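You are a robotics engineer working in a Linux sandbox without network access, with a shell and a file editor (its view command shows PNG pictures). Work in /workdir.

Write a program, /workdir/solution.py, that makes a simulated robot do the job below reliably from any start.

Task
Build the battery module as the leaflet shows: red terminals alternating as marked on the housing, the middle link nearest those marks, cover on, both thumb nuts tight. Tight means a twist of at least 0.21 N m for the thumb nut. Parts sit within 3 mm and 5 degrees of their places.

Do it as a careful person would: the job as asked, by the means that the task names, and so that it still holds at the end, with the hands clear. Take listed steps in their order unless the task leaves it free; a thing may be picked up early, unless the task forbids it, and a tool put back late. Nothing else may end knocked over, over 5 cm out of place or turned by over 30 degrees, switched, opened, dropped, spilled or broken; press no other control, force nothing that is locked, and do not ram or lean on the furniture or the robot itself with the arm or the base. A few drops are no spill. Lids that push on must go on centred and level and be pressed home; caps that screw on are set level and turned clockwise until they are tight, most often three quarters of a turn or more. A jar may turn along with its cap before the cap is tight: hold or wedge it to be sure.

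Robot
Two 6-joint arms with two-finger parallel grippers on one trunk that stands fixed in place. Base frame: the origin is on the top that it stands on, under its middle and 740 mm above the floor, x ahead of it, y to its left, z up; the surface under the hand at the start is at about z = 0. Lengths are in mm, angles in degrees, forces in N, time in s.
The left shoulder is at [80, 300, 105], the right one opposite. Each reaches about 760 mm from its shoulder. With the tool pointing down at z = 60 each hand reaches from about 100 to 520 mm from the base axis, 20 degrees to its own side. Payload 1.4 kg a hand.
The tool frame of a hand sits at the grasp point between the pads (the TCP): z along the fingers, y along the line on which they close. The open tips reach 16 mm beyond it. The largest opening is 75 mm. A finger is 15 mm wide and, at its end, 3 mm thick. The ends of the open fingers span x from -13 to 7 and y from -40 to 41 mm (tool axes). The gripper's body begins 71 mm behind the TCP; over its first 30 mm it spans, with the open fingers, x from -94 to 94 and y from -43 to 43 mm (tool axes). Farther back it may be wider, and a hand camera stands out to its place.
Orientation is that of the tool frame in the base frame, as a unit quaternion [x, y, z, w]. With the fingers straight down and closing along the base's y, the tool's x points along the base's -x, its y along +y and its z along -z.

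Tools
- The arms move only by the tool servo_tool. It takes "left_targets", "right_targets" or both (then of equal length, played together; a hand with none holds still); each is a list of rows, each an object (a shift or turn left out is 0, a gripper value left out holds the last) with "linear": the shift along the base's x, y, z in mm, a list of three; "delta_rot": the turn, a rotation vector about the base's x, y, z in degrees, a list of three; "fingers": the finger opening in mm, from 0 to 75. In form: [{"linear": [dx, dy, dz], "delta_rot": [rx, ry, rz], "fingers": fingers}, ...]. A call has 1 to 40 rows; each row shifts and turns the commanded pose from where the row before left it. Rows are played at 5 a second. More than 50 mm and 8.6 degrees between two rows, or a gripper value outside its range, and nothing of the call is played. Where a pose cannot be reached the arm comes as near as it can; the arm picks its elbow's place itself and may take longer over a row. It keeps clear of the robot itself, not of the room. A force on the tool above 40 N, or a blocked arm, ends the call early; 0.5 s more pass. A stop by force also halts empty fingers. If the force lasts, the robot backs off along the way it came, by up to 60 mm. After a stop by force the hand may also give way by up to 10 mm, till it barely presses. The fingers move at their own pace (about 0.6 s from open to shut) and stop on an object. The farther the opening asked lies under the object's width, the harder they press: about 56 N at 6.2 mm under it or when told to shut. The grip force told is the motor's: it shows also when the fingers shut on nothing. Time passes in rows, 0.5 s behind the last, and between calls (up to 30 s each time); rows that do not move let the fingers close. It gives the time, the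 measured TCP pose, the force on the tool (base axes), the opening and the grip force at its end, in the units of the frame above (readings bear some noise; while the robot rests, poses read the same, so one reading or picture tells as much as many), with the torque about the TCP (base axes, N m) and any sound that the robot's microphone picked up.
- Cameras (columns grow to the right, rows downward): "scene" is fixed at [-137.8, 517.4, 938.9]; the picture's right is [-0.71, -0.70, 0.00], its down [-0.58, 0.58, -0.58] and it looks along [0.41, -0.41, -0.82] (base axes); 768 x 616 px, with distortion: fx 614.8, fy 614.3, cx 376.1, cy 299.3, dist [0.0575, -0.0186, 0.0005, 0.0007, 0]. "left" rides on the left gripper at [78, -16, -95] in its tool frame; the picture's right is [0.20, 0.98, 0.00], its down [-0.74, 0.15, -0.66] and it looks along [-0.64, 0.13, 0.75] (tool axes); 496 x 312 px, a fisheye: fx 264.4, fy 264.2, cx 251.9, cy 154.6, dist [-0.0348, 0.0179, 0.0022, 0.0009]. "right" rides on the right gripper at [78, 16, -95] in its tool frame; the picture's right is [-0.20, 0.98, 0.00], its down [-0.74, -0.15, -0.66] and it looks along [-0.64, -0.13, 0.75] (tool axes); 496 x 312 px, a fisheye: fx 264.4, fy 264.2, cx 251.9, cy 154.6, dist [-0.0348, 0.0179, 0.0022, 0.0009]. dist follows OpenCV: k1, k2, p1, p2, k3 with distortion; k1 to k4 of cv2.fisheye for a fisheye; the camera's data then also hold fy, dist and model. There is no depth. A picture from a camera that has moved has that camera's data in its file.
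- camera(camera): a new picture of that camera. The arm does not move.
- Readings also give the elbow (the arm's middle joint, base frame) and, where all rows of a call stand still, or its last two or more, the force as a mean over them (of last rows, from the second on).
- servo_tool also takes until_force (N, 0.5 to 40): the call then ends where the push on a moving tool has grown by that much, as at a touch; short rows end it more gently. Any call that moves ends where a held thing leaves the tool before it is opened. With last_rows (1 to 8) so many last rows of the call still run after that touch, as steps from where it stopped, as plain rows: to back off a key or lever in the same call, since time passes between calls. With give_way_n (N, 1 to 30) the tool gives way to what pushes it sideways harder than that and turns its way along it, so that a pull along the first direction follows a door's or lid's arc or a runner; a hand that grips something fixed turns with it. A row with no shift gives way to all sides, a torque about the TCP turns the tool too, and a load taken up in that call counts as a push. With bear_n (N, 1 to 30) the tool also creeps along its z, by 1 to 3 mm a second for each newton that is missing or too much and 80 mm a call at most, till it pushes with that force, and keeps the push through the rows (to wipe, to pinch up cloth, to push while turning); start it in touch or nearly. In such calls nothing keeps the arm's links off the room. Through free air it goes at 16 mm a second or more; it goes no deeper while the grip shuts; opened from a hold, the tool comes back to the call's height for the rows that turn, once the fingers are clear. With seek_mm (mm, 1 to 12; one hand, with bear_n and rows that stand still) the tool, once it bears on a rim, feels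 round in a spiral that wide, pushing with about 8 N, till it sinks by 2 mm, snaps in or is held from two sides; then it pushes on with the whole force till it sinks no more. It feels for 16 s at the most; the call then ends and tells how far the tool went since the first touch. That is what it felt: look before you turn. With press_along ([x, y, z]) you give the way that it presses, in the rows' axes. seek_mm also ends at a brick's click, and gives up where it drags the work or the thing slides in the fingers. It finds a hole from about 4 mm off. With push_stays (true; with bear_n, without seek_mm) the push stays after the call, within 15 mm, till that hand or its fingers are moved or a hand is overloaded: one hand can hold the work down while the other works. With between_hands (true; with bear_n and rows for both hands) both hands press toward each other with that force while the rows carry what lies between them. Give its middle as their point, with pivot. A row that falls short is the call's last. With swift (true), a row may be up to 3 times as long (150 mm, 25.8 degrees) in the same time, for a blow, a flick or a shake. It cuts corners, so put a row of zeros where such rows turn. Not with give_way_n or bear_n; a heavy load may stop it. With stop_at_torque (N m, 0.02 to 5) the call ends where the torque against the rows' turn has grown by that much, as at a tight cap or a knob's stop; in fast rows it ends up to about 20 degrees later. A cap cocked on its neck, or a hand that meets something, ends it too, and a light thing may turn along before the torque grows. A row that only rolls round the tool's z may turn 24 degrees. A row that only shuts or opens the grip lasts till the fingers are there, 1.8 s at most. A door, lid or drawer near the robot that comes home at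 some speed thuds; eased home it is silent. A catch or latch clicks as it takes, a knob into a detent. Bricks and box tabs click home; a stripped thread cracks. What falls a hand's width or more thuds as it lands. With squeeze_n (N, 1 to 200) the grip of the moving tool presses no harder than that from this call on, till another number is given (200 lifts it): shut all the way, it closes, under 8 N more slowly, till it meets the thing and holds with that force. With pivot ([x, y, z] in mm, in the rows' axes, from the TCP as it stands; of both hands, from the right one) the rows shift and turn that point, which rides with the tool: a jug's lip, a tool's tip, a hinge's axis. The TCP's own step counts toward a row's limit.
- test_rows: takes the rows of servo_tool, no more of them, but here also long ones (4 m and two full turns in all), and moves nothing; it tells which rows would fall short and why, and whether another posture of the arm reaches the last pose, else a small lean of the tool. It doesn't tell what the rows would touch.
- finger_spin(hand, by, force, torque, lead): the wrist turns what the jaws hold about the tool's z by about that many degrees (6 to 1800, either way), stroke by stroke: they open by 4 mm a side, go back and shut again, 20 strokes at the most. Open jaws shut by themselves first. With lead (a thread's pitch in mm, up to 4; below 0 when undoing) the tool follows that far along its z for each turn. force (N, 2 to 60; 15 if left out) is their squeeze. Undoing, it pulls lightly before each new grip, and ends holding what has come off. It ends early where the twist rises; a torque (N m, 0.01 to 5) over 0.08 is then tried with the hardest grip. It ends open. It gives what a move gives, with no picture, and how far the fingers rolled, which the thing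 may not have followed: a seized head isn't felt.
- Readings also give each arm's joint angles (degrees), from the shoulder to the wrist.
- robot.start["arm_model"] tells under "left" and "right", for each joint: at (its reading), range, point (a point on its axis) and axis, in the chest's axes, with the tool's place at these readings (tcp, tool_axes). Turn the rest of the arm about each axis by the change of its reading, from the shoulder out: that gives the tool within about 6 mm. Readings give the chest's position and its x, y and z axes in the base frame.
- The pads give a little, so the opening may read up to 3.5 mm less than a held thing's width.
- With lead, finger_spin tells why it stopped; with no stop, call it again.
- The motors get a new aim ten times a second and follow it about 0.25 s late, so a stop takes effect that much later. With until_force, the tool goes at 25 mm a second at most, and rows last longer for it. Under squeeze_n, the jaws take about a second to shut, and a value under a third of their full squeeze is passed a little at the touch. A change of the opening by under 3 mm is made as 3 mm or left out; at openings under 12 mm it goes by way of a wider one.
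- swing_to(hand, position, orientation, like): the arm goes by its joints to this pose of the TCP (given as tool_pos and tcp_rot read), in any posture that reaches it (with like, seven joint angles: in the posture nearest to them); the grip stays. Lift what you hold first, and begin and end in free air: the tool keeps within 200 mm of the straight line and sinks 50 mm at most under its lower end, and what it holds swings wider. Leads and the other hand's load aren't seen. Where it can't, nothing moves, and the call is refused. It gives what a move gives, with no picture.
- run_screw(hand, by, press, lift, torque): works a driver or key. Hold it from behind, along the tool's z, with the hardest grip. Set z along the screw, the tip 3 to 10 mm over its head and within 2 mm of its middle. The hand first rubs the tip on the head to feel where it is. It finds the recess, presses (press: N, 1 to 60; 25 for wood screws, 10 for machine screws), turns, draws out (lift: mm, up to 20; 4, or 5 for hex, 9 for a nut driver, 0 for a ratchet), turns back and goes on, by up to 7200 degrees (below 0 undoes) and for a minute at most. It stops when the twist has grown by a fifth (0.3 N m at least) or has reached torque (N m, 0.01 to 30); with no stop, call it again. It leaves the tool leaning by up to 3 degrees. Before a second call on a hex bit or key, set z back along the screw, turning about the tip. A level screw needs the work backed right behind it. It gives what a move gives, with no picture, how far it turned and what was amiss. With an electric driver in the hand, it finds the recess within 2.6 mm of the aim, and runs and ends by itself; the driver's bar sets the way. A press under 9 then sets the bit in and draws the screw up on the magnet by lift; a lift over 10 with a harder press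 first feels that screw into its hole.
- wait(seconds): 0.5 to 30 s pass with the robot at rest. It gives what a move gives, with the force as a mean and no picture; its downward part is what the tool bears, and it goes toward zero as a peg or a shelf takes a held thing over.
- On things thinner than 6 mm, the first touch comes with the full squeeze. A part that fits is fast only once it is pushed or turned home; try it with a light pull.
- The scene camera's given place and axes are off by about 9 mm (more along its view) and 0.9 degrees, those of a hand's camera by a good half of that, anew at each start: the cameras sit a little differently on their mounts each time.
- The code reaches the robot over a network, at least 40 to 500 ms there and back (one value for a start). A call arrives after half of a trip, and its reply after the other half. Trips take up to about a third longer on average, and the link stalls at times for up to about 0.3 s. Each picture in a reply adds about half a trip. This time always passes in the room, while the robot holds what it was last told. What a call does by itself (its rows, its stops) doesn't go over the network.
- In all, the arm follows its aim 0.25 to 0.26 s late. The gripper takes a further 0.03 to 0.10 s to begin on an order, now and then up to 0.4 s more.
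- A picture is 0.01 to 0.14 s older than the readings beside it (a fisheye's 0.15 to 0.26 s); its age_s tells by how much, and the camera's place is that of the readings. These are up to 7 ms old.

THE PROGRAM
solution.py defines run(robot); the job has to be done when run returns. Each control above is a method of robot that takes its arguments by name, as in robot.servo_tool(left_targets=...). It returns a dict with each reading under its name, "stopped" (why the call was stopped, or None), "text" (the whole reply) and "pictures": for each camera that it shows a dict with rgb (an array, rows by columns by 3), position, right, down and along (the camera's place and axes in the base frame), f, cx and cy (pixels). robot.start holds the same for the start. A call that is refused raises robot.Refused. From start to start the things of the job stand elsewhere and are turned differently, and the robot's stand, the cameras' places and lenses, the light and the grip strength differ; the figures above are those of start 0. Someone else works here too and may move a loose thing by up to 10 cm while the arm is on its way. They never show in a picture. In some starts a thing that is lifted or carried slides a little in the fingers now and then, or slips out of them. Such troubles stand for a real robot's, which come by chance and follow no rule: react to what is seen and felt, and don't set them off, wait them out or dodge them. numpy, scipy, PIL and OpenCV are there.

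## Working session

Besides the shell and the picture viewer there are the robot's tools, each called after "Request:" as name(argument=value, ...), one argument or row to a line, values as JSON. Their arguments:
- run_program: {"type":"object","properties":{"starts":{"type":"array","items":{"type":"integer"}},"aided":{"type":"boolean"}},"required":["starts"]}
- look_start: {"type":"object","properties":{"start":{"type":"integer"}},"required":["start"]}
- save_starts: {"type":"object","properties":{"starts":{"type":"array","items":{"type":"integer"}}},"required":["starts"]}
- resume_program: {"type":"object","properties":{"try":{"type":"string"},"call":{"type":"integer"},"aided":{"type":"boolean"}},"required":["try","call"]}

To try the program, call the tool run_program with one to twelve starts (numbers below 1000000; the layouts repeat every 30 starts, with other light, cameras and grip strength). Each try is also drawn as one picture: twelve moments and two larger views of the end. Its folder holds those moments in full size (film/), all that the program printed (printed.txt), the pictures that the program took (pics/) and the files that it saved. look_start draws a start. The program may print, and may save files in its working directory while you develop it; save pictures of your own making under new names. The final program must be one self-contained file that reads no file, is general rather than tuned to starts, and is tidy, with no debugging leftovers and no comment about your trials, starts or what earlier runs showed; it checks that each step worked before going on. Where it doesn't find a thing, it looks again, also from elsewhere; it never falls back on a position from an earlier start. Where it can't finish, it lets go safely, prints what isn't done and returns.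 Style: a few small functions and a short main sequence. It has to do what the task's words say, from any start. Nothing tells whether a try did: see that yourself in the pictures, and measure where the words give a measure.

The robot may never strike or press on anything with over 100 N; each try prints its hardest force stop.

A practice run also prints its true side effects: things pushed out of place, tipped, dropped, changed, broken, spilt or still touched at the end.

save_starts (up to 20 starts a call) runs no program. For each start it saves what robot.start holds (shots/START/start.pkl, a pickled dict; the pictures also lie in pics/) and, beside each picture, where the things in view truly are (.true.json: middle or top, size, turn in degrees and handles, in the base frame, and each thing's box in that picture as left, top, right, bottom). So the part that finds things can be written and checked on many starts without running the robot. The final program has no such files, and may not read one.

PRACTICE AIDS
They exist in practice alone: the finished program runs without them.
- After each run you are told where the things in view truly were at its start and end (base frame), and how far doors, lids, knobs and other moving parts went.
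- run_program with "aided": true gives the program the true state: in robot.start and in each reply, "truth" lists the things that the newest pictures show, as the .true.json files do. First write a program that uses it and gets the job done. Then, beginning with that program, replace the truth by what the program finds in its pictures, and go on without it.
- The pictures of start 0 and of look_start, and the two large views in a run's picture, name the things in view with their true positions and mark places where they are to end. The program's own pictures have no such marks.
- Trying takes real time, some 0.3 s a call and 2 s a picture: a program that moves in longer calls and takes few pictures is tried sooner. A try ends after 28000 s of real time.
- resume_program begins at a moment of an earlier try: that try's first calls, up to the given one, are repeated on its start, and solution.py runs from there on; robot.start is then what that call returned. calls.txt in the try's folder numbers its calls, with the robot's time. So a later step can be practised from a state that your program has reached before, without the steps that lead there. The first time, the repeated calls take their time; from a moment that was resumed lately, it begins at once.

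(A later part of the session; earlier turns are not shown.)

```bash
cd /workdir; cat src/f_plan.py src/g_find.py
```

```text
# ---------------------------------------------------------------- planning

RANDOM = np.random.default_rng(0)
PINCH = shift(-3, 0, 7)
# Height of the pinch, headings, width, opening for the approach, and how far over its seat it is let go.
GRASPS = {
    'separator': [(72, (90, 270), 4, 24, 0)],
    'cell': [(89, (90, 270), 26, 48, 17), (89, (90, 270), 26, 48, 0), (85, (0, 180), 56, 75, 0)],
    'link': [(14, (0, 180), 17, 36, 0), (15, (90, 270), 17, 36, 0)],
    'cover': [(19, (0, 180), 12, 40, 0), (19, (90, 270), 60, 75, 0)],
    'nut': [(15, range(0, 360, 15), 27.5, 50, 0)]}
# For a fallen part: height of the pinch, headings, width, and how far over its seat it may be let go.
FALLEN_GRASPS = {
    'separator': [(85, (0, 180), 55.4, 27)],
    'cell': [(80, (0, 180), 56, 0), (80, (90, 270), 26, 0)],
    'link': [(1, (90, 270), 56, 0)],
    'nut': [(10.5, range(0, 360, 15), 27.5, 0)]}
# The axis and angle by which a fallen part is turned in one move, and the height from which it then drops.
TIPPING = {'separator': (1, 0, 0), 'cell': (0, 90, 0), 'link': (0, 62, 9), 'nut': (1, 72, 3)}
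# The turn after which a part looks the same.
PERIOD = {'separator': 180, 'cell': 360, 'link': 180, 'cover': 180, 'nut': 15}
# The heights over its seat at which a part is lined up, and the height below which it has entered.
STAGES = {'separator': [47], 'cell': [106, 47], 'link': [18], 'cover': [24], 'nut': [19]}
ENTERED = {'separator': 32, 'cell': 32, 'link': 5, 'cover': 9, 'nut': 9.3}
SPARE = 8
# A nut's turn per stroke, its pitch, and the torque in N m that it is given.
STROKE, THREAD, TIGHT = 100, 1, .4
# Scores are negative; a move that scores less than FAIR is better made by way of a spot on the bench.
FAIR = -14
Hold = namedtuple('Hold', 'key pose width opening drop back skew lean cost')
Move = namedtuple('Move', 'score arm part take leave goal')


def gap(points, things, far=40):
    """The distance from each point to the nearest of the things, less their margins, up to far."""
    gaps, low, high = np.full(len(points), float(far)), points.min(0), points.max(0)
    for thing in things:
        model, reach = thing.model, far + thing.margin
        middle = carry(thing.pose, model.middle)
        if norm(middle - np.clip(middle, low, high)) < model.radius + reach:
            local = carry(inv(thing.pose), points)
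            x, y, z = (abs(local - model.middle) < model.high - model.middle + reach).T
            near = np.flatnonzero(x & y & z)
            if len(near):
                gaps[near] = np.minimum(gaps[near], model.distance(local[near]) - thing.margin)
    return gaps


def own_room(pieces):
    """For each posture: the room between an arm's hand, with its load, and its base and upper arm."""
    points = np.concatenate([carry(pose, model.skin[::2]) for model, pose in pieces[5:]], 1)
    gaps = [model.distance(carry(inv(pose), points).reshape(-1, 3)) for model, pose in pieces[:2]]
    return np.minimum(*gaps).reshape(len(points), -1).min(1)


def clearance(arm, path, things, opening, load=None):
    """For each posture: the room left round the arm and its load, and the hand's height over the bench."""
    pieces = arm.pieces(path, opening) + ([(load.model, arm.tool(path) @ arm.grip)] if load else [])
    skins = [carry(pose, model.skin) for model, pose in pieces[1:]]
    points, hand = np.concatenate(skins, 1), np.concatenate(skins[4:], 1)
    margins = np.concatenate([np.full(len(model.skin), model.margin) for model, _ in pieces[1:]])
    # Near its own shoulder the arm's place is well known.
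    margins = margins * np.clip(norm(points - arm.base[:3, 3], axis=2) / 150 - .2, 0, 1)
    gaps = np.minimum(gap(points.reshape(-1, 3), things).reshape(len(path), -1), points[..., 2] + 2)
    # The wrist must not pass over the shoulder, where the arm would have to flip.
    room = np.minimum((gaps - margins).min(1), (inv(pieces[0][1]) @ pieces[4][1])[:, 0, 3] - 40)
    # The robot itself keeps the hand off its body, and for that it goes by the raw commands.
    raw = own_room(arm.pieces(path + arm.bias, opening, np.zeros(18))) - 15
    room = np.min([room, own_room(pieces) - 4, np.maximum(raw, raw / 7)], axis=0)
    return room, hand[..., 2].min(1)


def route(arm, goal, things):
    """A path to these joint angles that stays high and clear of the things."""
    def judge(vias):
        path = arm.sweep(*vias, goal)
        fine = np.vstack([path, (path[1:] + path[:-1]) / 2])
        room, height = clearance(arm, fine, things, arm.opening, arm.load)
        ways = np.minimum(*(abs(fine - end).max(1) for end in (arm.angles, goal)))
        least = min(room[0], room[len(path) - 1])
        shortfall = np.maximum(np.minimum(least + 1.5 * ways, 22) - room, 0)
        low = np.maximum(np.minimum(height[[0, len(path) - 1]].min() + 5 * ways, 130) - height, 0)
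        return len(path) + (shortfall ** 2).sum() / 10 + low.sum() / 30, room.min() > min(least - 2, 8), path

    ends, middles = np.array([arm.angles, goal]), np.linspace(arm.angles, goal, 5)[[1, 3]]
    raised = [arm.solve(step) for step in (shift(z=80) @ arm.tool(ends), arm.tool(ends) @ shift(z=-70))]
    raised = [np.clip(np.where(np.isnan(each), middles, each), *ROOMY) for each in raised]
    folded = ends * (1, 0, 0, 0, 0, 1) + (0, -30, 112, 82, 0, 0)
    guesses = [np.array([first[0], second[1]]) for first, second in itertools.product([middles, folded, *raised], repeat=2)]
    (cost, safe, path), vias = min(((judge(vias), vias) for vias in guesses), key=lambda pair: pair[0][0])
    for count in range(200):
        if safe and (cost < len(path) + 2 or count > 24):
            return path
        change = RANDOM.normal((0, -.5, -.3, 0, 0, 0), 1, (2, 6)) * (8, 12, 12, 8, 6, 10) * RANDOM.uniform(.3, 1.5)
        trial = np.clip(vias + change[RANDOM.integers(2, size=2)], *ROOMY)
        result = judge(trial)
        if result[0] < cost:
            vias, (cost, safe, path) = trial, result
    raise Barred(f'the {arm.side} arm finds no free way')


@functools.cache
def holds(kind, cramped):
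    """All ways to pinch a part. Holds with the same key differ only by the part's symmetry.

    Cramped holds are begun from closer by and less open, or askew or leaning, so that the closing
    fingers turn the part.
    """
    slants = [(skew, 0) for skew in range(-36, 37, 12)] + [(0, -12), (0, 12)]
    return [Hold((height, heading % PERIOD[kind], tilt), shift(z=height) @ aim(heading, tilt) @ inv(PINCH), width,
                 min(opening + abs(skew) * width / 32 + abs(lean) / 3, 75), drop, back, skew, lean,
                 ((tilt - 15) / 18) ** 2 + drop / 14 + (60 - back) / 20 + abs(skew) / 6 + abs(lean) / 4)
            for height, headings, width, wide, drop in GRASPS[kind] if not (cramped and drop)
            for back, opening in [(60, wide)] + cramped * [(30, width + 11)]
            for skew, lean in (slants if cramped and 10 < width < 27 else [(0, 0)])
            for heading in headings for tilt in range(-38, 80, 4)]


def fallen_holds(part):
    """The ways to pinch a fallen part from above, with the fingertips just over the bench."""
    tips, floor = [(x, 0, FINGER_CUTS[0][0]) for x in FINGER_CUTS[0][1:3]], 0 if part.kind == 'separator' else 2.5
    for height, headings, width, drop in FALLEN_GRASPS[part.kind]:
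        for heading, tilt, above in itertools.product(headings, range(-180, 180, 3), {0, drop}):
            tool = part.pose @ shift(z=height) @ aim(heading, tilt) @ inv(PINCH)
            if tool[2, 2] < -.65 and abs(tool[2, 1]) < .1:
                pose = inv(part.pose) @ shift(z=max(floor - carry(tool, tips)[:, 2].min(), 0)) @ tool
                key = height, heading % PERIOD[part.kind], tilt
                yield Hold(key, pose, width, min(width + 22, 75), above, 60, 0, 0, 0)


def grasp(hold, pose):
    """The tool's pose for a hold on a part at this pose."""
    pinch = pose @ hold.pose @ PINCH @ turn(0, hold.lean)
    return frame(pinch[:3, 3] + (0, 0, hold.drop), (turn(2, hold.skew) @ pinch)[:3, :3]) @ inv(PINCH)


def stops(kind, hold, pose, seated=False):
    """The tool poses for taking or leaving a part: drawn back, nearly there, there, lifted and turned."""
    tool, rise = grasp(hold, pose), STAGES[kind][0] + SPARE if seated else lift(kind, hold)
    turns = (-STROKE / 2, -STROKE) if seated and kind == 'nut' else ()
    turned = [shift(z=above) @ pose @ turn(2, angle) @ hold.pose for angle in turns for above in (0, rise)]
    return np.array([tool @ shift(z=-hold.back), tool @ shift(z=-20), tool, shift(z=rise) @ tool, *turned])


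def lift(kind, hold):
    """How far a part is lifted before it is carried off."""
    return 40 if kind == 'separator' else min(STAGES[kind][0], hold.back / 2)


def options(arms, kind, pose, things, seated=False, ways=None, keys=None):
    """For each arm and key, the best hold on a part at this pose, with its score."""
    found, usable = {}, [hold for hold in ways or holds(kind, False) if seated or not hold.drop]
    poses = np.array([stops(kind, hold, pose, seated) for hold in usable])
    for arm in arms:
        for hold, path in zip(usable, arm.solve(poses)):
            free, best = slack(path).min(), found.get((arm, hold.key), (-np.inf,))[0]
            if free > 1.5 and -hold.cost - 12 / free > best and (keys is None or (arm, hold.key) in keys):
                opening = hold.width + 6 if seated else hold.opening
                room = clearance(arm, path, things + arm.other.body()[:1], opening)[0].min()
                score = -hold.cost - 12 / free - 8 / (max(room, -1) + 1.5)
                if room > -1 and score > best:
                    found[arm, hold.key] = score, hold
    return found


def in_module(pose):
    return pose[2, 3] > FLOOR - 1 and upright(pose)


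def top_score(found):
    return max((score for score, _ in found.values()), default=FAIR)


def ways_to_take(arms, part, things):
    others = [thing for thing in things if thing is not part]
    found = options(arms, part.kind, part.pose, others)
    return found if top_score(found) > -4 else options(arms, part.kind, part.pose, others, ways=holds(part.kind, True))


def best_move(part, takes, goal, leaves):
    """The best move of the part to the goal, given the options at both ends; its score tells if there is none.

    Holds like those that have gone wrong with this part score less.
    """
    moves = [Move(-np.inf, None, part, None, None, goal)]
    for arm, key in takes.keys() & leaves.keys():
        (first, take), (second, leave) = takes[arm, key], leaves[arm, key]
        first -= sum(blame * np.exp(-((key[2] - old[2]) / 12) ** 2)
                     for each, old, blame in part.mishaps if (each, old[:2]) == (arm, key[:2]))
        if abs(take.skew) < 20 or not in_module(goal):
            moves.append(Move(first + second, arm, part, take, leave._replace(pose=take.pose), goal @ leave.pose @ inv(take.pose)))
    return max(moves, key=score_of)


def score_of(move):
    return move.score


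def free_spots(bench, kind, things):
    """Random poses on the bench, well away from everything, where a part can be set down."""
    for _ in range(1500):
        pose = shift(*RANDOM.uniform((120, -520), (460, 520))) @ turn(2, RANDOM.uniform(0, 360))
        points = carry(pose, MODELS[kind].skin)
        x, y, _ = carry(inv(bench.housing.pose), points).T
        bases = [arm.body()[0] for arm in bench.arms]
        if abs(x).max() < 550 and y.min() > -340 and gap(points, things, 60).min() > 45 and gap(points, bases, 120).min() > 110:
            yield pose


def open_seats(bench, kind):
    seats = [bench.housing.pose @ seat for seat in SEATS[kind]]
    return [seat for seat in seats if all(apart(seat, thing.seat)[0] > 1 for thing in bench.module())]


def future(bench, kind):
    """The things as they will be once all parts of this kind are in the module."""
    kinds = list(SEATS)[:list(SEATS).index(kind) + 1]
    return ([thing for thing in bench.things if thing.kind not in kinds]
            + [Thing(each, bench.housing.pose @ seat) for each in kinds for seat in SEATS[each]])


def relay(bench, part, takes, seats):
    """A move of the part to a spot on the bench, if possible to one from which it can get to one of the seats."""
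    things, best = future(bench, part.kind), best_move(part, {}, None, {})
    leaves = [options(bench.arms, part.kind, seat, [each for each in things if apart(each.pose, seat)[0] > 1], seated=True)
              for seat in seats]
    things = list({*things, *bench.things} - {part})
    for count, spot in enumerate(free_spots(bench, part.kind, things) if takes and part.kind != 'separator' else ()):
        there = options(bench.arms, part.kind, spot, things, keys=set(takes).union(*leaves))
        first = best_move(part, takes, spot, there)
        onward = max(best_move(part, there, seat, leave).score for seat, leave in zip(seats, leaves))
        best = max(best, first._replace(score=min(first.score, max(onward, FAIR - 4)) - 4), key=score_of)
        if best.score > FAIR + 3 - count / 10:
            break
    return best


def turn_over(bench, part):
    """A move that brings a fallen part nearer to upright or, failing that, to another spot.

    A separator cannot stand by itself; it is taken by its nearer end and goes straight to a seat.
    """
    def move_to(goal, cost=0):
        move = best_move(part, takes, goal, options(bench.arms, kind, goal, things, in_module(goal), ways, takes))
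        return move._replace(score=move.score - cost)

    kind, things = part.kind, bench.besides(part)
    if kind == 'separator' and part.pose[0, 2] > 0:
        part.pose = part.pose @ shift(z=part.model.high[2]) @ turn(0, 180)
    ways, (axis, angle, height) = list(fallen_holds(part)), TIPPING[kind]
    takes = options(bench.arms, kind, part.pose, things, ways=ways)
    seats = [seat @ turn(2, side) for seat in open_seats(bench, kind) for side in (0, 180) if kind == 'separator']
    best = max([best_move(part, {}, None, {}), *map(move_to, seats)], key=score_of)
    tipped = shift(z=height) @ lying(kind, turn(axis, 90 - 90 * round(part.pose[2, 2]) - angle))
    for count, spot in enumerate(free_spots(bench, kind, things + future(bench, kind)) if takes and not best.arm else ()):
        best = max(best, move_to(spot @ tipped), move_to(spot @ lying(kind, part.pose), 14), key=score_of)
        if best.score > FAIR + 8 - count / 10:
            break
    if not best.arm:
        raise Trouble(f'the fallen {kind} cannot be taken up')
    return best


def put_aside(bench, move):
    """A move that stands the part, held as in this move, on a free spot of the bench."""
    part, key, moves = move.part, (move.arm, move.take.key), []
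    for spot in free_spots(bench, part.kind, future(bench, part.kind) + bench.besides(part)):
        there = options(bench.arms, part.kind, spot, bench.besides(part), keys={key})
        moves += [best_move(part, {key: (0, move.take)}, spot, there)] if there else []
        if len(moves) == 12:
            break
    if not moves:
        raise Trouble(f'there is no room to put the {part.kind} down')
    return max(moves, key=score_of)


def rescue(bench, part):
    """A move for a part that the growing module would cut off, or None."""
    then = top_score(ways_to_take(bench.arms, part, future(bench, part.kind)))
    takes = ways_to_take(bench.arms, part, bench.things) if then < -5 else {}
    if top_score(takes) > then + 2:
        move = relay(bench, part, takes, open_seats(bench, part.kind))
        return move if move.arm else None
    return None


def next_move(bench, kind, seats):
    """The next move of a loose part toward a seat. Parts that will get harder to take go first."""
    parts, things = bench.loose(kind), future(bench, kind)
    for arm in bench.arms:
        arm.anchor()
    for part in parts:
        if not upright(part.pose):
            return turn_over(bench, part)
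    takes = {part: ways_to_take(bench.arms, part, bench.things) for part in parts}
    leaves = [options(bench.arms, kind, seat, bench.besides(*parts), seated=True) for seat in seats]
    table = [[best_move(part, takes[part], seat, leave) for seat, leave in zip(seats, leaves)] for part in parts]
    plans = [[row[k] for row, k in zip(table, order)] for order in itertools.permutations(range(len(seats)))]
    plan = max(plans, key=lambda moves: sum(max(move.score, FAIR - 8) for move in moves))
    urgency = {part: top_score(takes[part]) - top_score(ways_to_take(bench.arms, part, things)) for part in parts}
    plan.sort(key=lambda move: -urgency[move.part] - max(move.score, FAIR - 8) / 4)
    for move in plan:
        if move.score < FAIR:
            move = max(move, relay(bench, move.part, takes[move.part], [move.goal]), key=score_of)
        if move.arm:
            return move
    raise Trouble(f'no {kind} can be brought to its place')


# ---------------------------------------------------------------- finding things

GRID = np.stack(np.meshgrid(np.arange(-150, 850, 6.), np.arange(-800, 800, 6.)), -1)
# Doubts are standard deviations of a step in the thing's own frame.
ROUGH_CAMERA = np.array([12, 12, 12, 3, 3, 3])
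CAMERA_DOUBT = np.array([2, 2, 2, .4, .4, .4])
# The colour and height by which things are spotted, and the step between the turns to try.
SIGNS = {'holder': (TAN, 70, 10), 'separator': (TAN, 70, 10), 'cell': (BLUE, 45, 15),
         'cover': (YELLOW, 5, 5), 'link': (ORANGE, 11, 15), 'nut': (BRASS, 12, 15)}
MARKS = {'housing': [(100 * i, 57 * j, 0) for i in BOTH for j in BOTH] + [(128 * i, 0, 0) for i in BOTH],
         'cover': [(82 * i, 0, 0) for i in BOTH]}


def grid_at(height):
    return np.dstack([GRID, np.full(GRID.shape[:2], height)])


def vote(views, colour, height, scene):
    """For each spot of the grid: the share of views with that colour there, and how many see it."""
    total = count = 0
    for view in views:
        pixels, free = view.sees(grid_at(height), scene)
        total, count = total + free * sample(view.maps[colour], pixels), count + free
    return total / (count + .5), count


def peaks(votes, blur, marks):
    """The spots, best first, round which the blurred votes show these marks at some turn."""
    votes, match = np.log(cv2.GaussianBlur(votes, (0, 0), blur / 6) + .02), -np.inf
    for offsets in np.round(carry(turn(2, np.arange(0, 180, 4)), marks) / 6).astype(int):
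        match = np.maximum(match, np.mean([np.roll(votes, -offset[:2], (1, 0)) for offset in offsets], axis=0))
    tops = (match == cv2.dilate(match, np.ones((7, 7)))) & (match > np.log(.045))
    return GRID[tops][np.argsort(-match[tops])]


def best_views(views, thing, scene, count=3):
    """Copies of the views that show most of the thing's outline."""
    sizes = [len(Outline(view, thing, scene + [thing]).points) for view in views]
    return [copy.copy(views[k]) for k in np.argsort(sizes)[::-1][:count] if sizes[k] > 8]


def agreement(results, item):
    """The share of outline points that agree, over the pairs of a fit with this view or thing."""
    good, count = np.sum([result for pair, result in results.items() if item in pair], axis=0)
    return good / (count + 8)


def pinpoint(views, thing, scene, reach, twist, afresh=False):
    """Fits a standing thing, and views that may each be a little off; returns its agreement.

    A box can look much the same at other turns, and a cell the other way round; a fresh fit tries those too.
    """
    def guess(angle):
        scan(views, thing, scene, reach, [0] if angle is None else angle + np.array([-5, 0, 5]), reach + 1)
        doubt = np.array([reach, reach, 0, 0, 0, 0 if thing.round else twist if angle is None else 8])
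        results = fit(views, [thing], scene + [thing], {thing: doubt, **dict.fromkeys(views, CAMERA_DOUBT)})
        note('guess', angle, agreement(results, thing), yaw(thing.pose))
        return agreement(results, thing) - (0 if angle is None else .05)

    turns = [*range(-45, 46, 15)] + [180] * (thing.kind == 'cell' or not upright(thing.rest))
    return best_guess([*views, thing], guess, [None, *turns] if afresh and not thing.round else [None])


def match(views, body, scene):
    """Fits a body that is only roughly placed and may have any turn; returns its agreement."""
    reach, count = (48, 17) if body.kind == 'holder' else (18, 11)
    scan(views, body, scene, reach, [0] if body.round else range(0, 360, SIGNS[body.kind][2]), count)
    quality = pinpoint(views, body, scene, 8, 12)
    return pinpoint(views, body, scene, 8, 12, afresh=True) if .25 < quality < .6 else quality


def candidates(shape, views, scene, count, area):
    """Copies of a body where the views show it within an area of the grid, with their agreements."""
    colour, height, _ = SIGNS[shape.kind]
    height, found = min(height, .7 * shape.model.high[2]), {}
    votes = vote(views, colour, height, scene)[0] * area
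    for place in peaks(votes, 16 if shape.kind == 'holder' else 5, MARKS.get(shape.kind, [(0, 0, 0)]))[:2 * count + 4]:
        body, known = Thing(shape.kind, shift(*place), shape.model, rest=shape.rest), scene + list(found)
        chosen = best_views(views, body, known)
        if chosen and gap(shift(*place, height)[None, :3, 3], known)[0] > 8:
            quality = match(chosen, body, known)
            note('spot', body.kind, body.pose, quality, len(chosen), body.rest[2, :3])
            if quality > .37:
                found[body] = quality
    return found


def spot(shapes, views, scene, count, area):
    """Up to that many new bodies of these shapes that the views show within an area of the grid."""
    found, chosen = {}, []
    for shape in shapes:
        found.update(candidates(shape, views, scene, count, area))
    for body in sorted(found, key=found.get, reverse=True):
        if gap(carry(body.pose, body.model.middle), scene + chosen)[0] > 4:
            chosen.append(body)
    return chosen[:count]


def spot_housing(views):
    """The housing, known by its amber clamps, or None."""
    for place in peaks(vote(views, AMBER, 14, [])[0], 12, MARKS['housing'])[:3]:
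        for view in best_views(views, Thing('housing', shift(*place) @ turn(2, -90)), [], 4):
            housing = Thing('housing', shift(*place))
            scan([view], housing, [], 50, range(-180, 1, 10), 13)
            scan([view], housing, [], 12, range(-6, 7, 3), 7)
            results = fit([view], [housing], [housing], {view: ROUGH_CAMERA}, (12, 10, 8, 6, 4, 3, 2))
            note('housing', housing.pose, agreement(results, view))
            if agreement(results, view) > .5:
                return housing
    return None


def spot_wall(views, housing):
    """The wall behind the bench: it stands where the green mat ends."""
    green, count = vote(views, TABLE, 0, [housing])
    behind = carry(inv(housing.pose), grid_at(0))[..., 1]
    mat = cv2.erode(((green > .5) & (count > 1)).astype(np.uint8), np.ones((3, 3))) > 0
    return Thing('wall', housing.pose @ shift(y=np.percentile(behind[mat], 99.8) + 6))


def spot_leaflet(views, housing):
    leaflet = Thing('leaflet', housing.pose @ shift(y=240))
    chosen = best_views(views, leaflet, [housing], 5)
    scan(chosen, leaflet, [housing], 130, range(-12, 13, 3), 33)
    quality = pinpoint(chosen, leaflet, [housing], 8, 12)
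    note('leaflet', leaflet.pose, quality)
    return leaflet if quality > .3 else None


def spot_mount(views, arm):
    """Where the camera sits on the hand, from the outline of the fingers, or None."""
    steps = []
    for view in (copy.copy(view) for view in views if view.arm is arm):
        fingers = [Thing('finger', shift(y=sign * view.postures[arm][1] / 2), FINGERS[sign]) for sign in BOTH]
        view.pose, view.blockers = arm.mount, []
        results = fit([view], fingers, fingers, {view: np.array([5, 5, 5, .4, .4, .4])}, (24, 24, 16, 12, 8, 6, 4, 3, 2))
        steps.append((agreement(results, view), to_step(inv(arm.mount) @ view.pose)))
    best = max(quality for quality, _ in steps)
    good = [step for quality, step in steps if quality > best - .1]
    return arm.mount @ to_pose(np.median(good, axis=0)) if best > .5 else None
```

```bash
cd /workdir; cat src/h_bench.py src/j_main.py
```

```text
# ---------------------------------------------------------------- the bench

class Bench:
    """The robot's arms and cameras, and what is known of the things in front of them."""

    def __init__(self, robot):
        self.robot, self.arms = robot, [Arm(robot, 'left'), Arm(robot, 'right')]
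        self.arms[0].other, self.arms[1].other = self.arms[::-1]
        self.overview = View(robot.start['pictures']['scene']).pose
        self.housing, self.things, self.area, self.faults = None, [], None, []
        self.lost = [Thing('holder', shift())] + [Thing('separator', slot) for slot in SLOTS]
        self.lost += [Thing(kind, shift()) for kind, seats in SEATS.items() for _ in seats if kind != 'separator']

    def loose(self, kind):
        return [thing for thing in self.things if thing.kind == kind and thing.seat is None]

    def module(self):
        return [thing for thing in self.things if thing.seat is not None]

    def besides(self, *things):
        return [thing for thing in self.things if thing not in things]

    def group(self, thing):
        """The things that move with this one: the holder and its separators go together."""
        things = self.things + self.lost
        holder = next(each for each in things if each.kind == 'holder')
        rack = [holder] + [each for each in things if each.kind == 'separator'
                           and min(apart(holder.pose @ slot, each.pose)[0] for slot in SLOTS) < 6]
        return rack if thing in rack else [thing]

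    def lose(self, thing):
        group = self.group(thing)
        self.things, self.lost = self.besides(*group), self.lost + group

    def stage(self, view):
        """Sets a view's pose, and what of the robot it shows, from the arms' postures."""
        view.pose = view.arm.tool(view.postures[view.arm][0]) @ view.arm.mount if view.arm else self.overview
        view.blockers = [(model, inv(view.pose) @ pose) for arm, posture in view.postures.items()
                         for model, pose in arm.pieces(*posture) if (arm, model) != (view.arm, CAMERA)]
        return view

    def look(self, arm=None):
        """A new view from this arm's camera, or from the scene camera."""
        name = arm.side if arm else 'scene'
        view = View(self.robot.camera(camera=name)['pictures'][name], arm)
        view.postures = {each: (each.angles, each.opening) for each in self.arms}
        if arm:
            arm.places.append((arm.tool() @ arm.mount)[:3, 3])
        return self.stage(view)

    def travel(self, arm, goal):
        arm.anchor()
        if slack(goal) < 0:
            raise Trouble('a place is out of reach')
        arm.follow(route(arm, goal, self.besides(arm.load) + arm.other.body()))

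    def face(self, arm, points, distance, plan=None):
        """Brings the arm's camera to a new place where it sees the points well, from about that far.

        With a plan (postures that the other arm will take) it keeps out of their way, looks across
        the other camera's line of sight in the last of them, and may stay where it is.
        """
        def worth(local):
            ratio = norm(local, axis=-1) / distance
            return (sample(window, view.project(local)) > .9) * (local[..., 2] > 0) * ratio ** 2 / (.5 + ratio ** 4)

        view = copy.copy(arm.lens)
        view.arm, view.postures = arm, {arm: (arm.angles, arm.opening)}
        window = self.stage(view).depths([]) > 150
        window = cv2.erode(window.astype(np.float32), np.ones((5, 5)), borderValue=0)
        window = cv2.resize(window, None, fx=6, fy=6)
        postures, others = np.vstack([arm.angles, lookouts()]), [arm.other.angles, *(plan or [])]
        cameras = arm.tool(postures) @ arm.mount
        scores = np.concatenate([worth(carry(inv(part), points)).sum(1) for part in np.array_split(cameras, 16)])
        liking = 1 - abs(postures - arm.angles).max(1) / 900
        for place in [] if plan else arm.places[-8:]:
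            liking *= np.clip(norm(cameras[:, :3, 3] - place, axis=1) / 90, .1, 1)
        if plan:
            eyes = np.vstack([cameras[:, :3, 3], (arm.other.tool(plan[-1]) @ arm.other.mount)[:3, 3]])
            rays = unit(eyes - points.mean(0))
            liking *= 1.2 - (rays[:-1] @ rays[-1]) ** 2
        liking[0] *= 1.2
        things = self.things + [piece for angles in others for piece in arm.other.body(angles)]
        rooms, found = {}, []
        for k in [0, *np.argsort(-scores * liking)[:600], *range(1, 400)]:
            if sum(room > 22 for room in rooms.values()) < 24:
                rooms[k] = clearance(arm, postures[k][None], things, arm.opening)[0][0]
        enough = np.clip(max(rooms.values()) - 4, -12, 22)
        for k in [k for k in rooms if rooms[k] > enough][:24]:
            view.postures = {arm: (postures[k], arm.opening), arm.other: (others[-1], 30)}
            local = carry(inv(self.stage(view).pose), points)
            free = view.cast(unit(local), self.things)[0] > norm(local, axis=1) - 25
            found.append(((worth(local) * free).sum() * liking[k], k))
        for _, k in sorted(found, reverse=True)[:4]:
            with contextlib.suppress(Trouble):
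                return self.travel(arm, postures[k]) if k else None
        raise Trouble(f'the {arm.side} arm finds no place to look from')


@functools.cache
def lookouts():
    """Many postures that hold a camera high over the bench, looking down."""
    postures = RANDOM.uniform((-105, -65, 38, 20, -50, -100), (105, 55, 130, 82, 50, 100), (60000, 6))
    tool = chain(postures)[-1]
    x, y, z = tool[:, :3, 3].T
    return postures[(z > 70) & (z < 300) & (np.hypot(x, y) > 170) & (tool[:, 2, :3] @ (-.64, 0, .75) < -.4)]


def sightings(bench, views, rough=False):
    """The views that show the housing well, each with the camera's pose that this tells."""
    found = []
    for view in views:
        if len(Outline(view, bench.housing, bench.things).points) > 100:
            moved = copy.copy(view)
            if rough:
                swivel(moved, bench.housing, bench.things)
            results = fit([moved], [bench.housing], bench.things, {moved: ROUGH_CAMERA}, (10, 8, 6, 4, 3, 2))
            note('register', view.arm and view.arm.side, agreement(results, moved), inv(view.pose) @ moved.pose)
            if agreement(results, moved) > .45:
                found.append((view, moved.pose))
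    return found


def register(bench, views, rough=False):
    """Calibrates the arms and the scene camera on the housing in these views."""
    for view, pose in sightings(bench, views, rough):
        if view.arm:
            view.arm.sightings.append((view.postures[view.arm][0], pose, bench.housing.pose))
            view.arm.calibrate()
        else:
            bench.overview = pose


def first_views(bench, bearings):
    """Views from close over the arms' own bases, where nothing can be in the way."""
    views = []
    for arm in bench.arms:
        for bearing, heading in bearings:
            place = shift(*arm.base[:2, 3]) @ turn(2, bearing * arm.sign) @ shift(195, 0, 200)
            raised = [arm.angles - (0, 15, 0, 0, 0, 0)] if arm.tool()[2, 3] < 160 else []
            arm.follow(arm.sweep(*raised, arm.solve(place @ aim(heading * arm.sign, 15))))
            views.append(bench.look(arm))
    return views + [bench.look()]


def insist(bench, views, what, finder, *given):
    """What a finder makes of the views; while that is nothing, views from other places are added."""
    for bearings in [], [(-45, 25), (-10, -25)], [(15, 10), (-70, 20)]:
        views += first_views(bench, bearings) if bearings else []
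        if (found := finder([bench.stage(view) for view in views], *given)) is not None:
            return found
    raise Trouble(f'the {what} is not in sight')


def survey(bench):
    """Finds the housing and the furniture and calibrates the arms; returns the views taken."""
    views = first_views(bench, [(0, 0), (-60, 0), (-25, 0)])
    for arm in bench.arms:
        arm.mount = insist(bench, views, arm.side + ' hand', spot_mount, arm)
    bench.housing = insist(bench, views, 'housing', spot_housing)
    bench.things = [bench.housing]
    steps = [to_step(view.pose @ inv(pose) @ bench.housing.pose) for view, pose in sightings(bench, views, True)]
    bench.housing.pose = to_pose(np.mean(steps, axis=0) * (1, 1, 0, 0, 0, 1))
    bench.housing.seat = bench.housing.pose
    register(bench, views, rough=True)
    leaflet = insist(bench, views, 'leaflet', spot_leaflet, bench.housing)
    wall = spot_wall(views, bench.housing)
    middle = sum(arm.frames(arm.angles)[0][:2, 3] for arm in bench.arms) / 2
    bench.things += [leaflet, wall, Thing('mast', shift(*middle - (60, 0)))]
    x, y, _ = np.moveaxis(carry(inv(bench.housing.pose), grid_at(0)), -1, 0)
    reach = np.min([norm(GRID - arm.base[:2, 3], axis=2) for arm in bench.arms], axis=0)
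    free = gap(grid_at(2).reshape(-1, 3), bench.things).reshape(reach.shape) > 0
    bench.area = (abs(x) < 640) & (y > -430) & (reach > 60) & (reach < 760) & free
    for arm, side in itertools.product(bench.arms, (-130, 130, 0)):
        points = carry(bench.housing.pose, bench.housing.model.skin[::40])
        around = carry(bench.housing.pose @ shift(side, -.4 * abs(side)), bench.housing.model.skin[::40] * (1, 2, 0))
        bench.face(arm, np.vstack([points, around]), 330 if side else 250)
        views.append(bench.look(arm))
        register(bench, views[-1:], rough=len(arm.sightings) < 3)
    return [bench.stage(view) for view in views]


def recognise(bench, views, area):
    """Takes those of the lost things that the views show within an area back among the known ones."""
    for kind in SIGNS:
        groups = [bench.group(thing) for thing in bench.lost if thing.kind == kind == bench.group(thing)[0].kind]
        shapes = bodies(groups[0], any(group[0].mishaps for group in groups)) if groups else []
        for group, body in zip(groups, spot(shapes, views, bench.things, len(groups), area)):
            move_together(group, body.pose @ body.rest)
            bench.things, bench.lost = bench.things + group, [each for each in bench.lost if each not in group]


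def explore(bench, arm, views, area):
    """A view of what the views show least of an area, and of spots that have a lost thing's colour."""
    points, seen, hints = grid_at(20)[::3, ::3][area[::3, ::3]], 0, 0
    for view in views:
        seen += view.sees(points[None], bench.things)[1][0] / (1 + (norm(points - view.pose[:3, 3], axis=1) / 550) ** 4)
    for kind in {thing.kind for thing in bench.lost} if views else ():
        hints += cv2.blur(vote(views, *SIGNS[kind][:2], bench.things)[0], (3, 3))[::3, ::3][area[::3, ::3]] ** 2
    weights = np.exp(-1.5 * seen) + 100 * hints + np.zeros(len(points))
    chosen = RANDOM.choice(len(points), 400, p=weights / weights.sum())
    bench.face(arm, points[chosen], 330)
    return bench.look(arm)


def search(bench, views=()):
    """Looks from one place after another till no thing is lost; without views, first where it last was."""
    area = bench.area
    if bench.lost and not views:
        area = area & np.any([norm(GRID - thing.pose[:2, 3], axis=2) < 150 for thing in bench.lost], axis=0)
    for attempt in range(12):
        if views:
            recognise(bench, views, area)
        if not bench.lost:
            return
        area = area if attempt < 4 and area.any() else bench.area
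        for arm in bench.arms:
            if attempt > 1 or norm(GRID[area].mean(0) - arm.base[:2, 3]) < 620:
                with contextlib.suppress(Trouble):
                    views = [*views[-18:], explore(bench, arm, views, area)]
    raise Trouble('not in sight: ' + ', '.join(thing.kind for thing in bench.lost))


def run(robot):
    bench = Bench(robot)
    try:
        search(bench, survey(bench))
        checkpoint(bench)
        for kind in SEATS:
            make_way(bench, kind)
            assemble(bench, kind)
    except (Trouble, robot.Refused) as trouble:
        bench.faults.append(str(trouble))
    for arm in bench.arms:
        park(bench, arm)
    seated = [thing.kind for thing in bench.module()]
    missing = [f'{len(seats) - seated.count(kind)} x {kind} not fitted' for kind, seats in SEATS.items()
               if seated.count(kind) < len(seats)]
    print('Not done: ' + '; '.join(bench.faults + missing) if bench.faults or missing else 'The module is built.')
```

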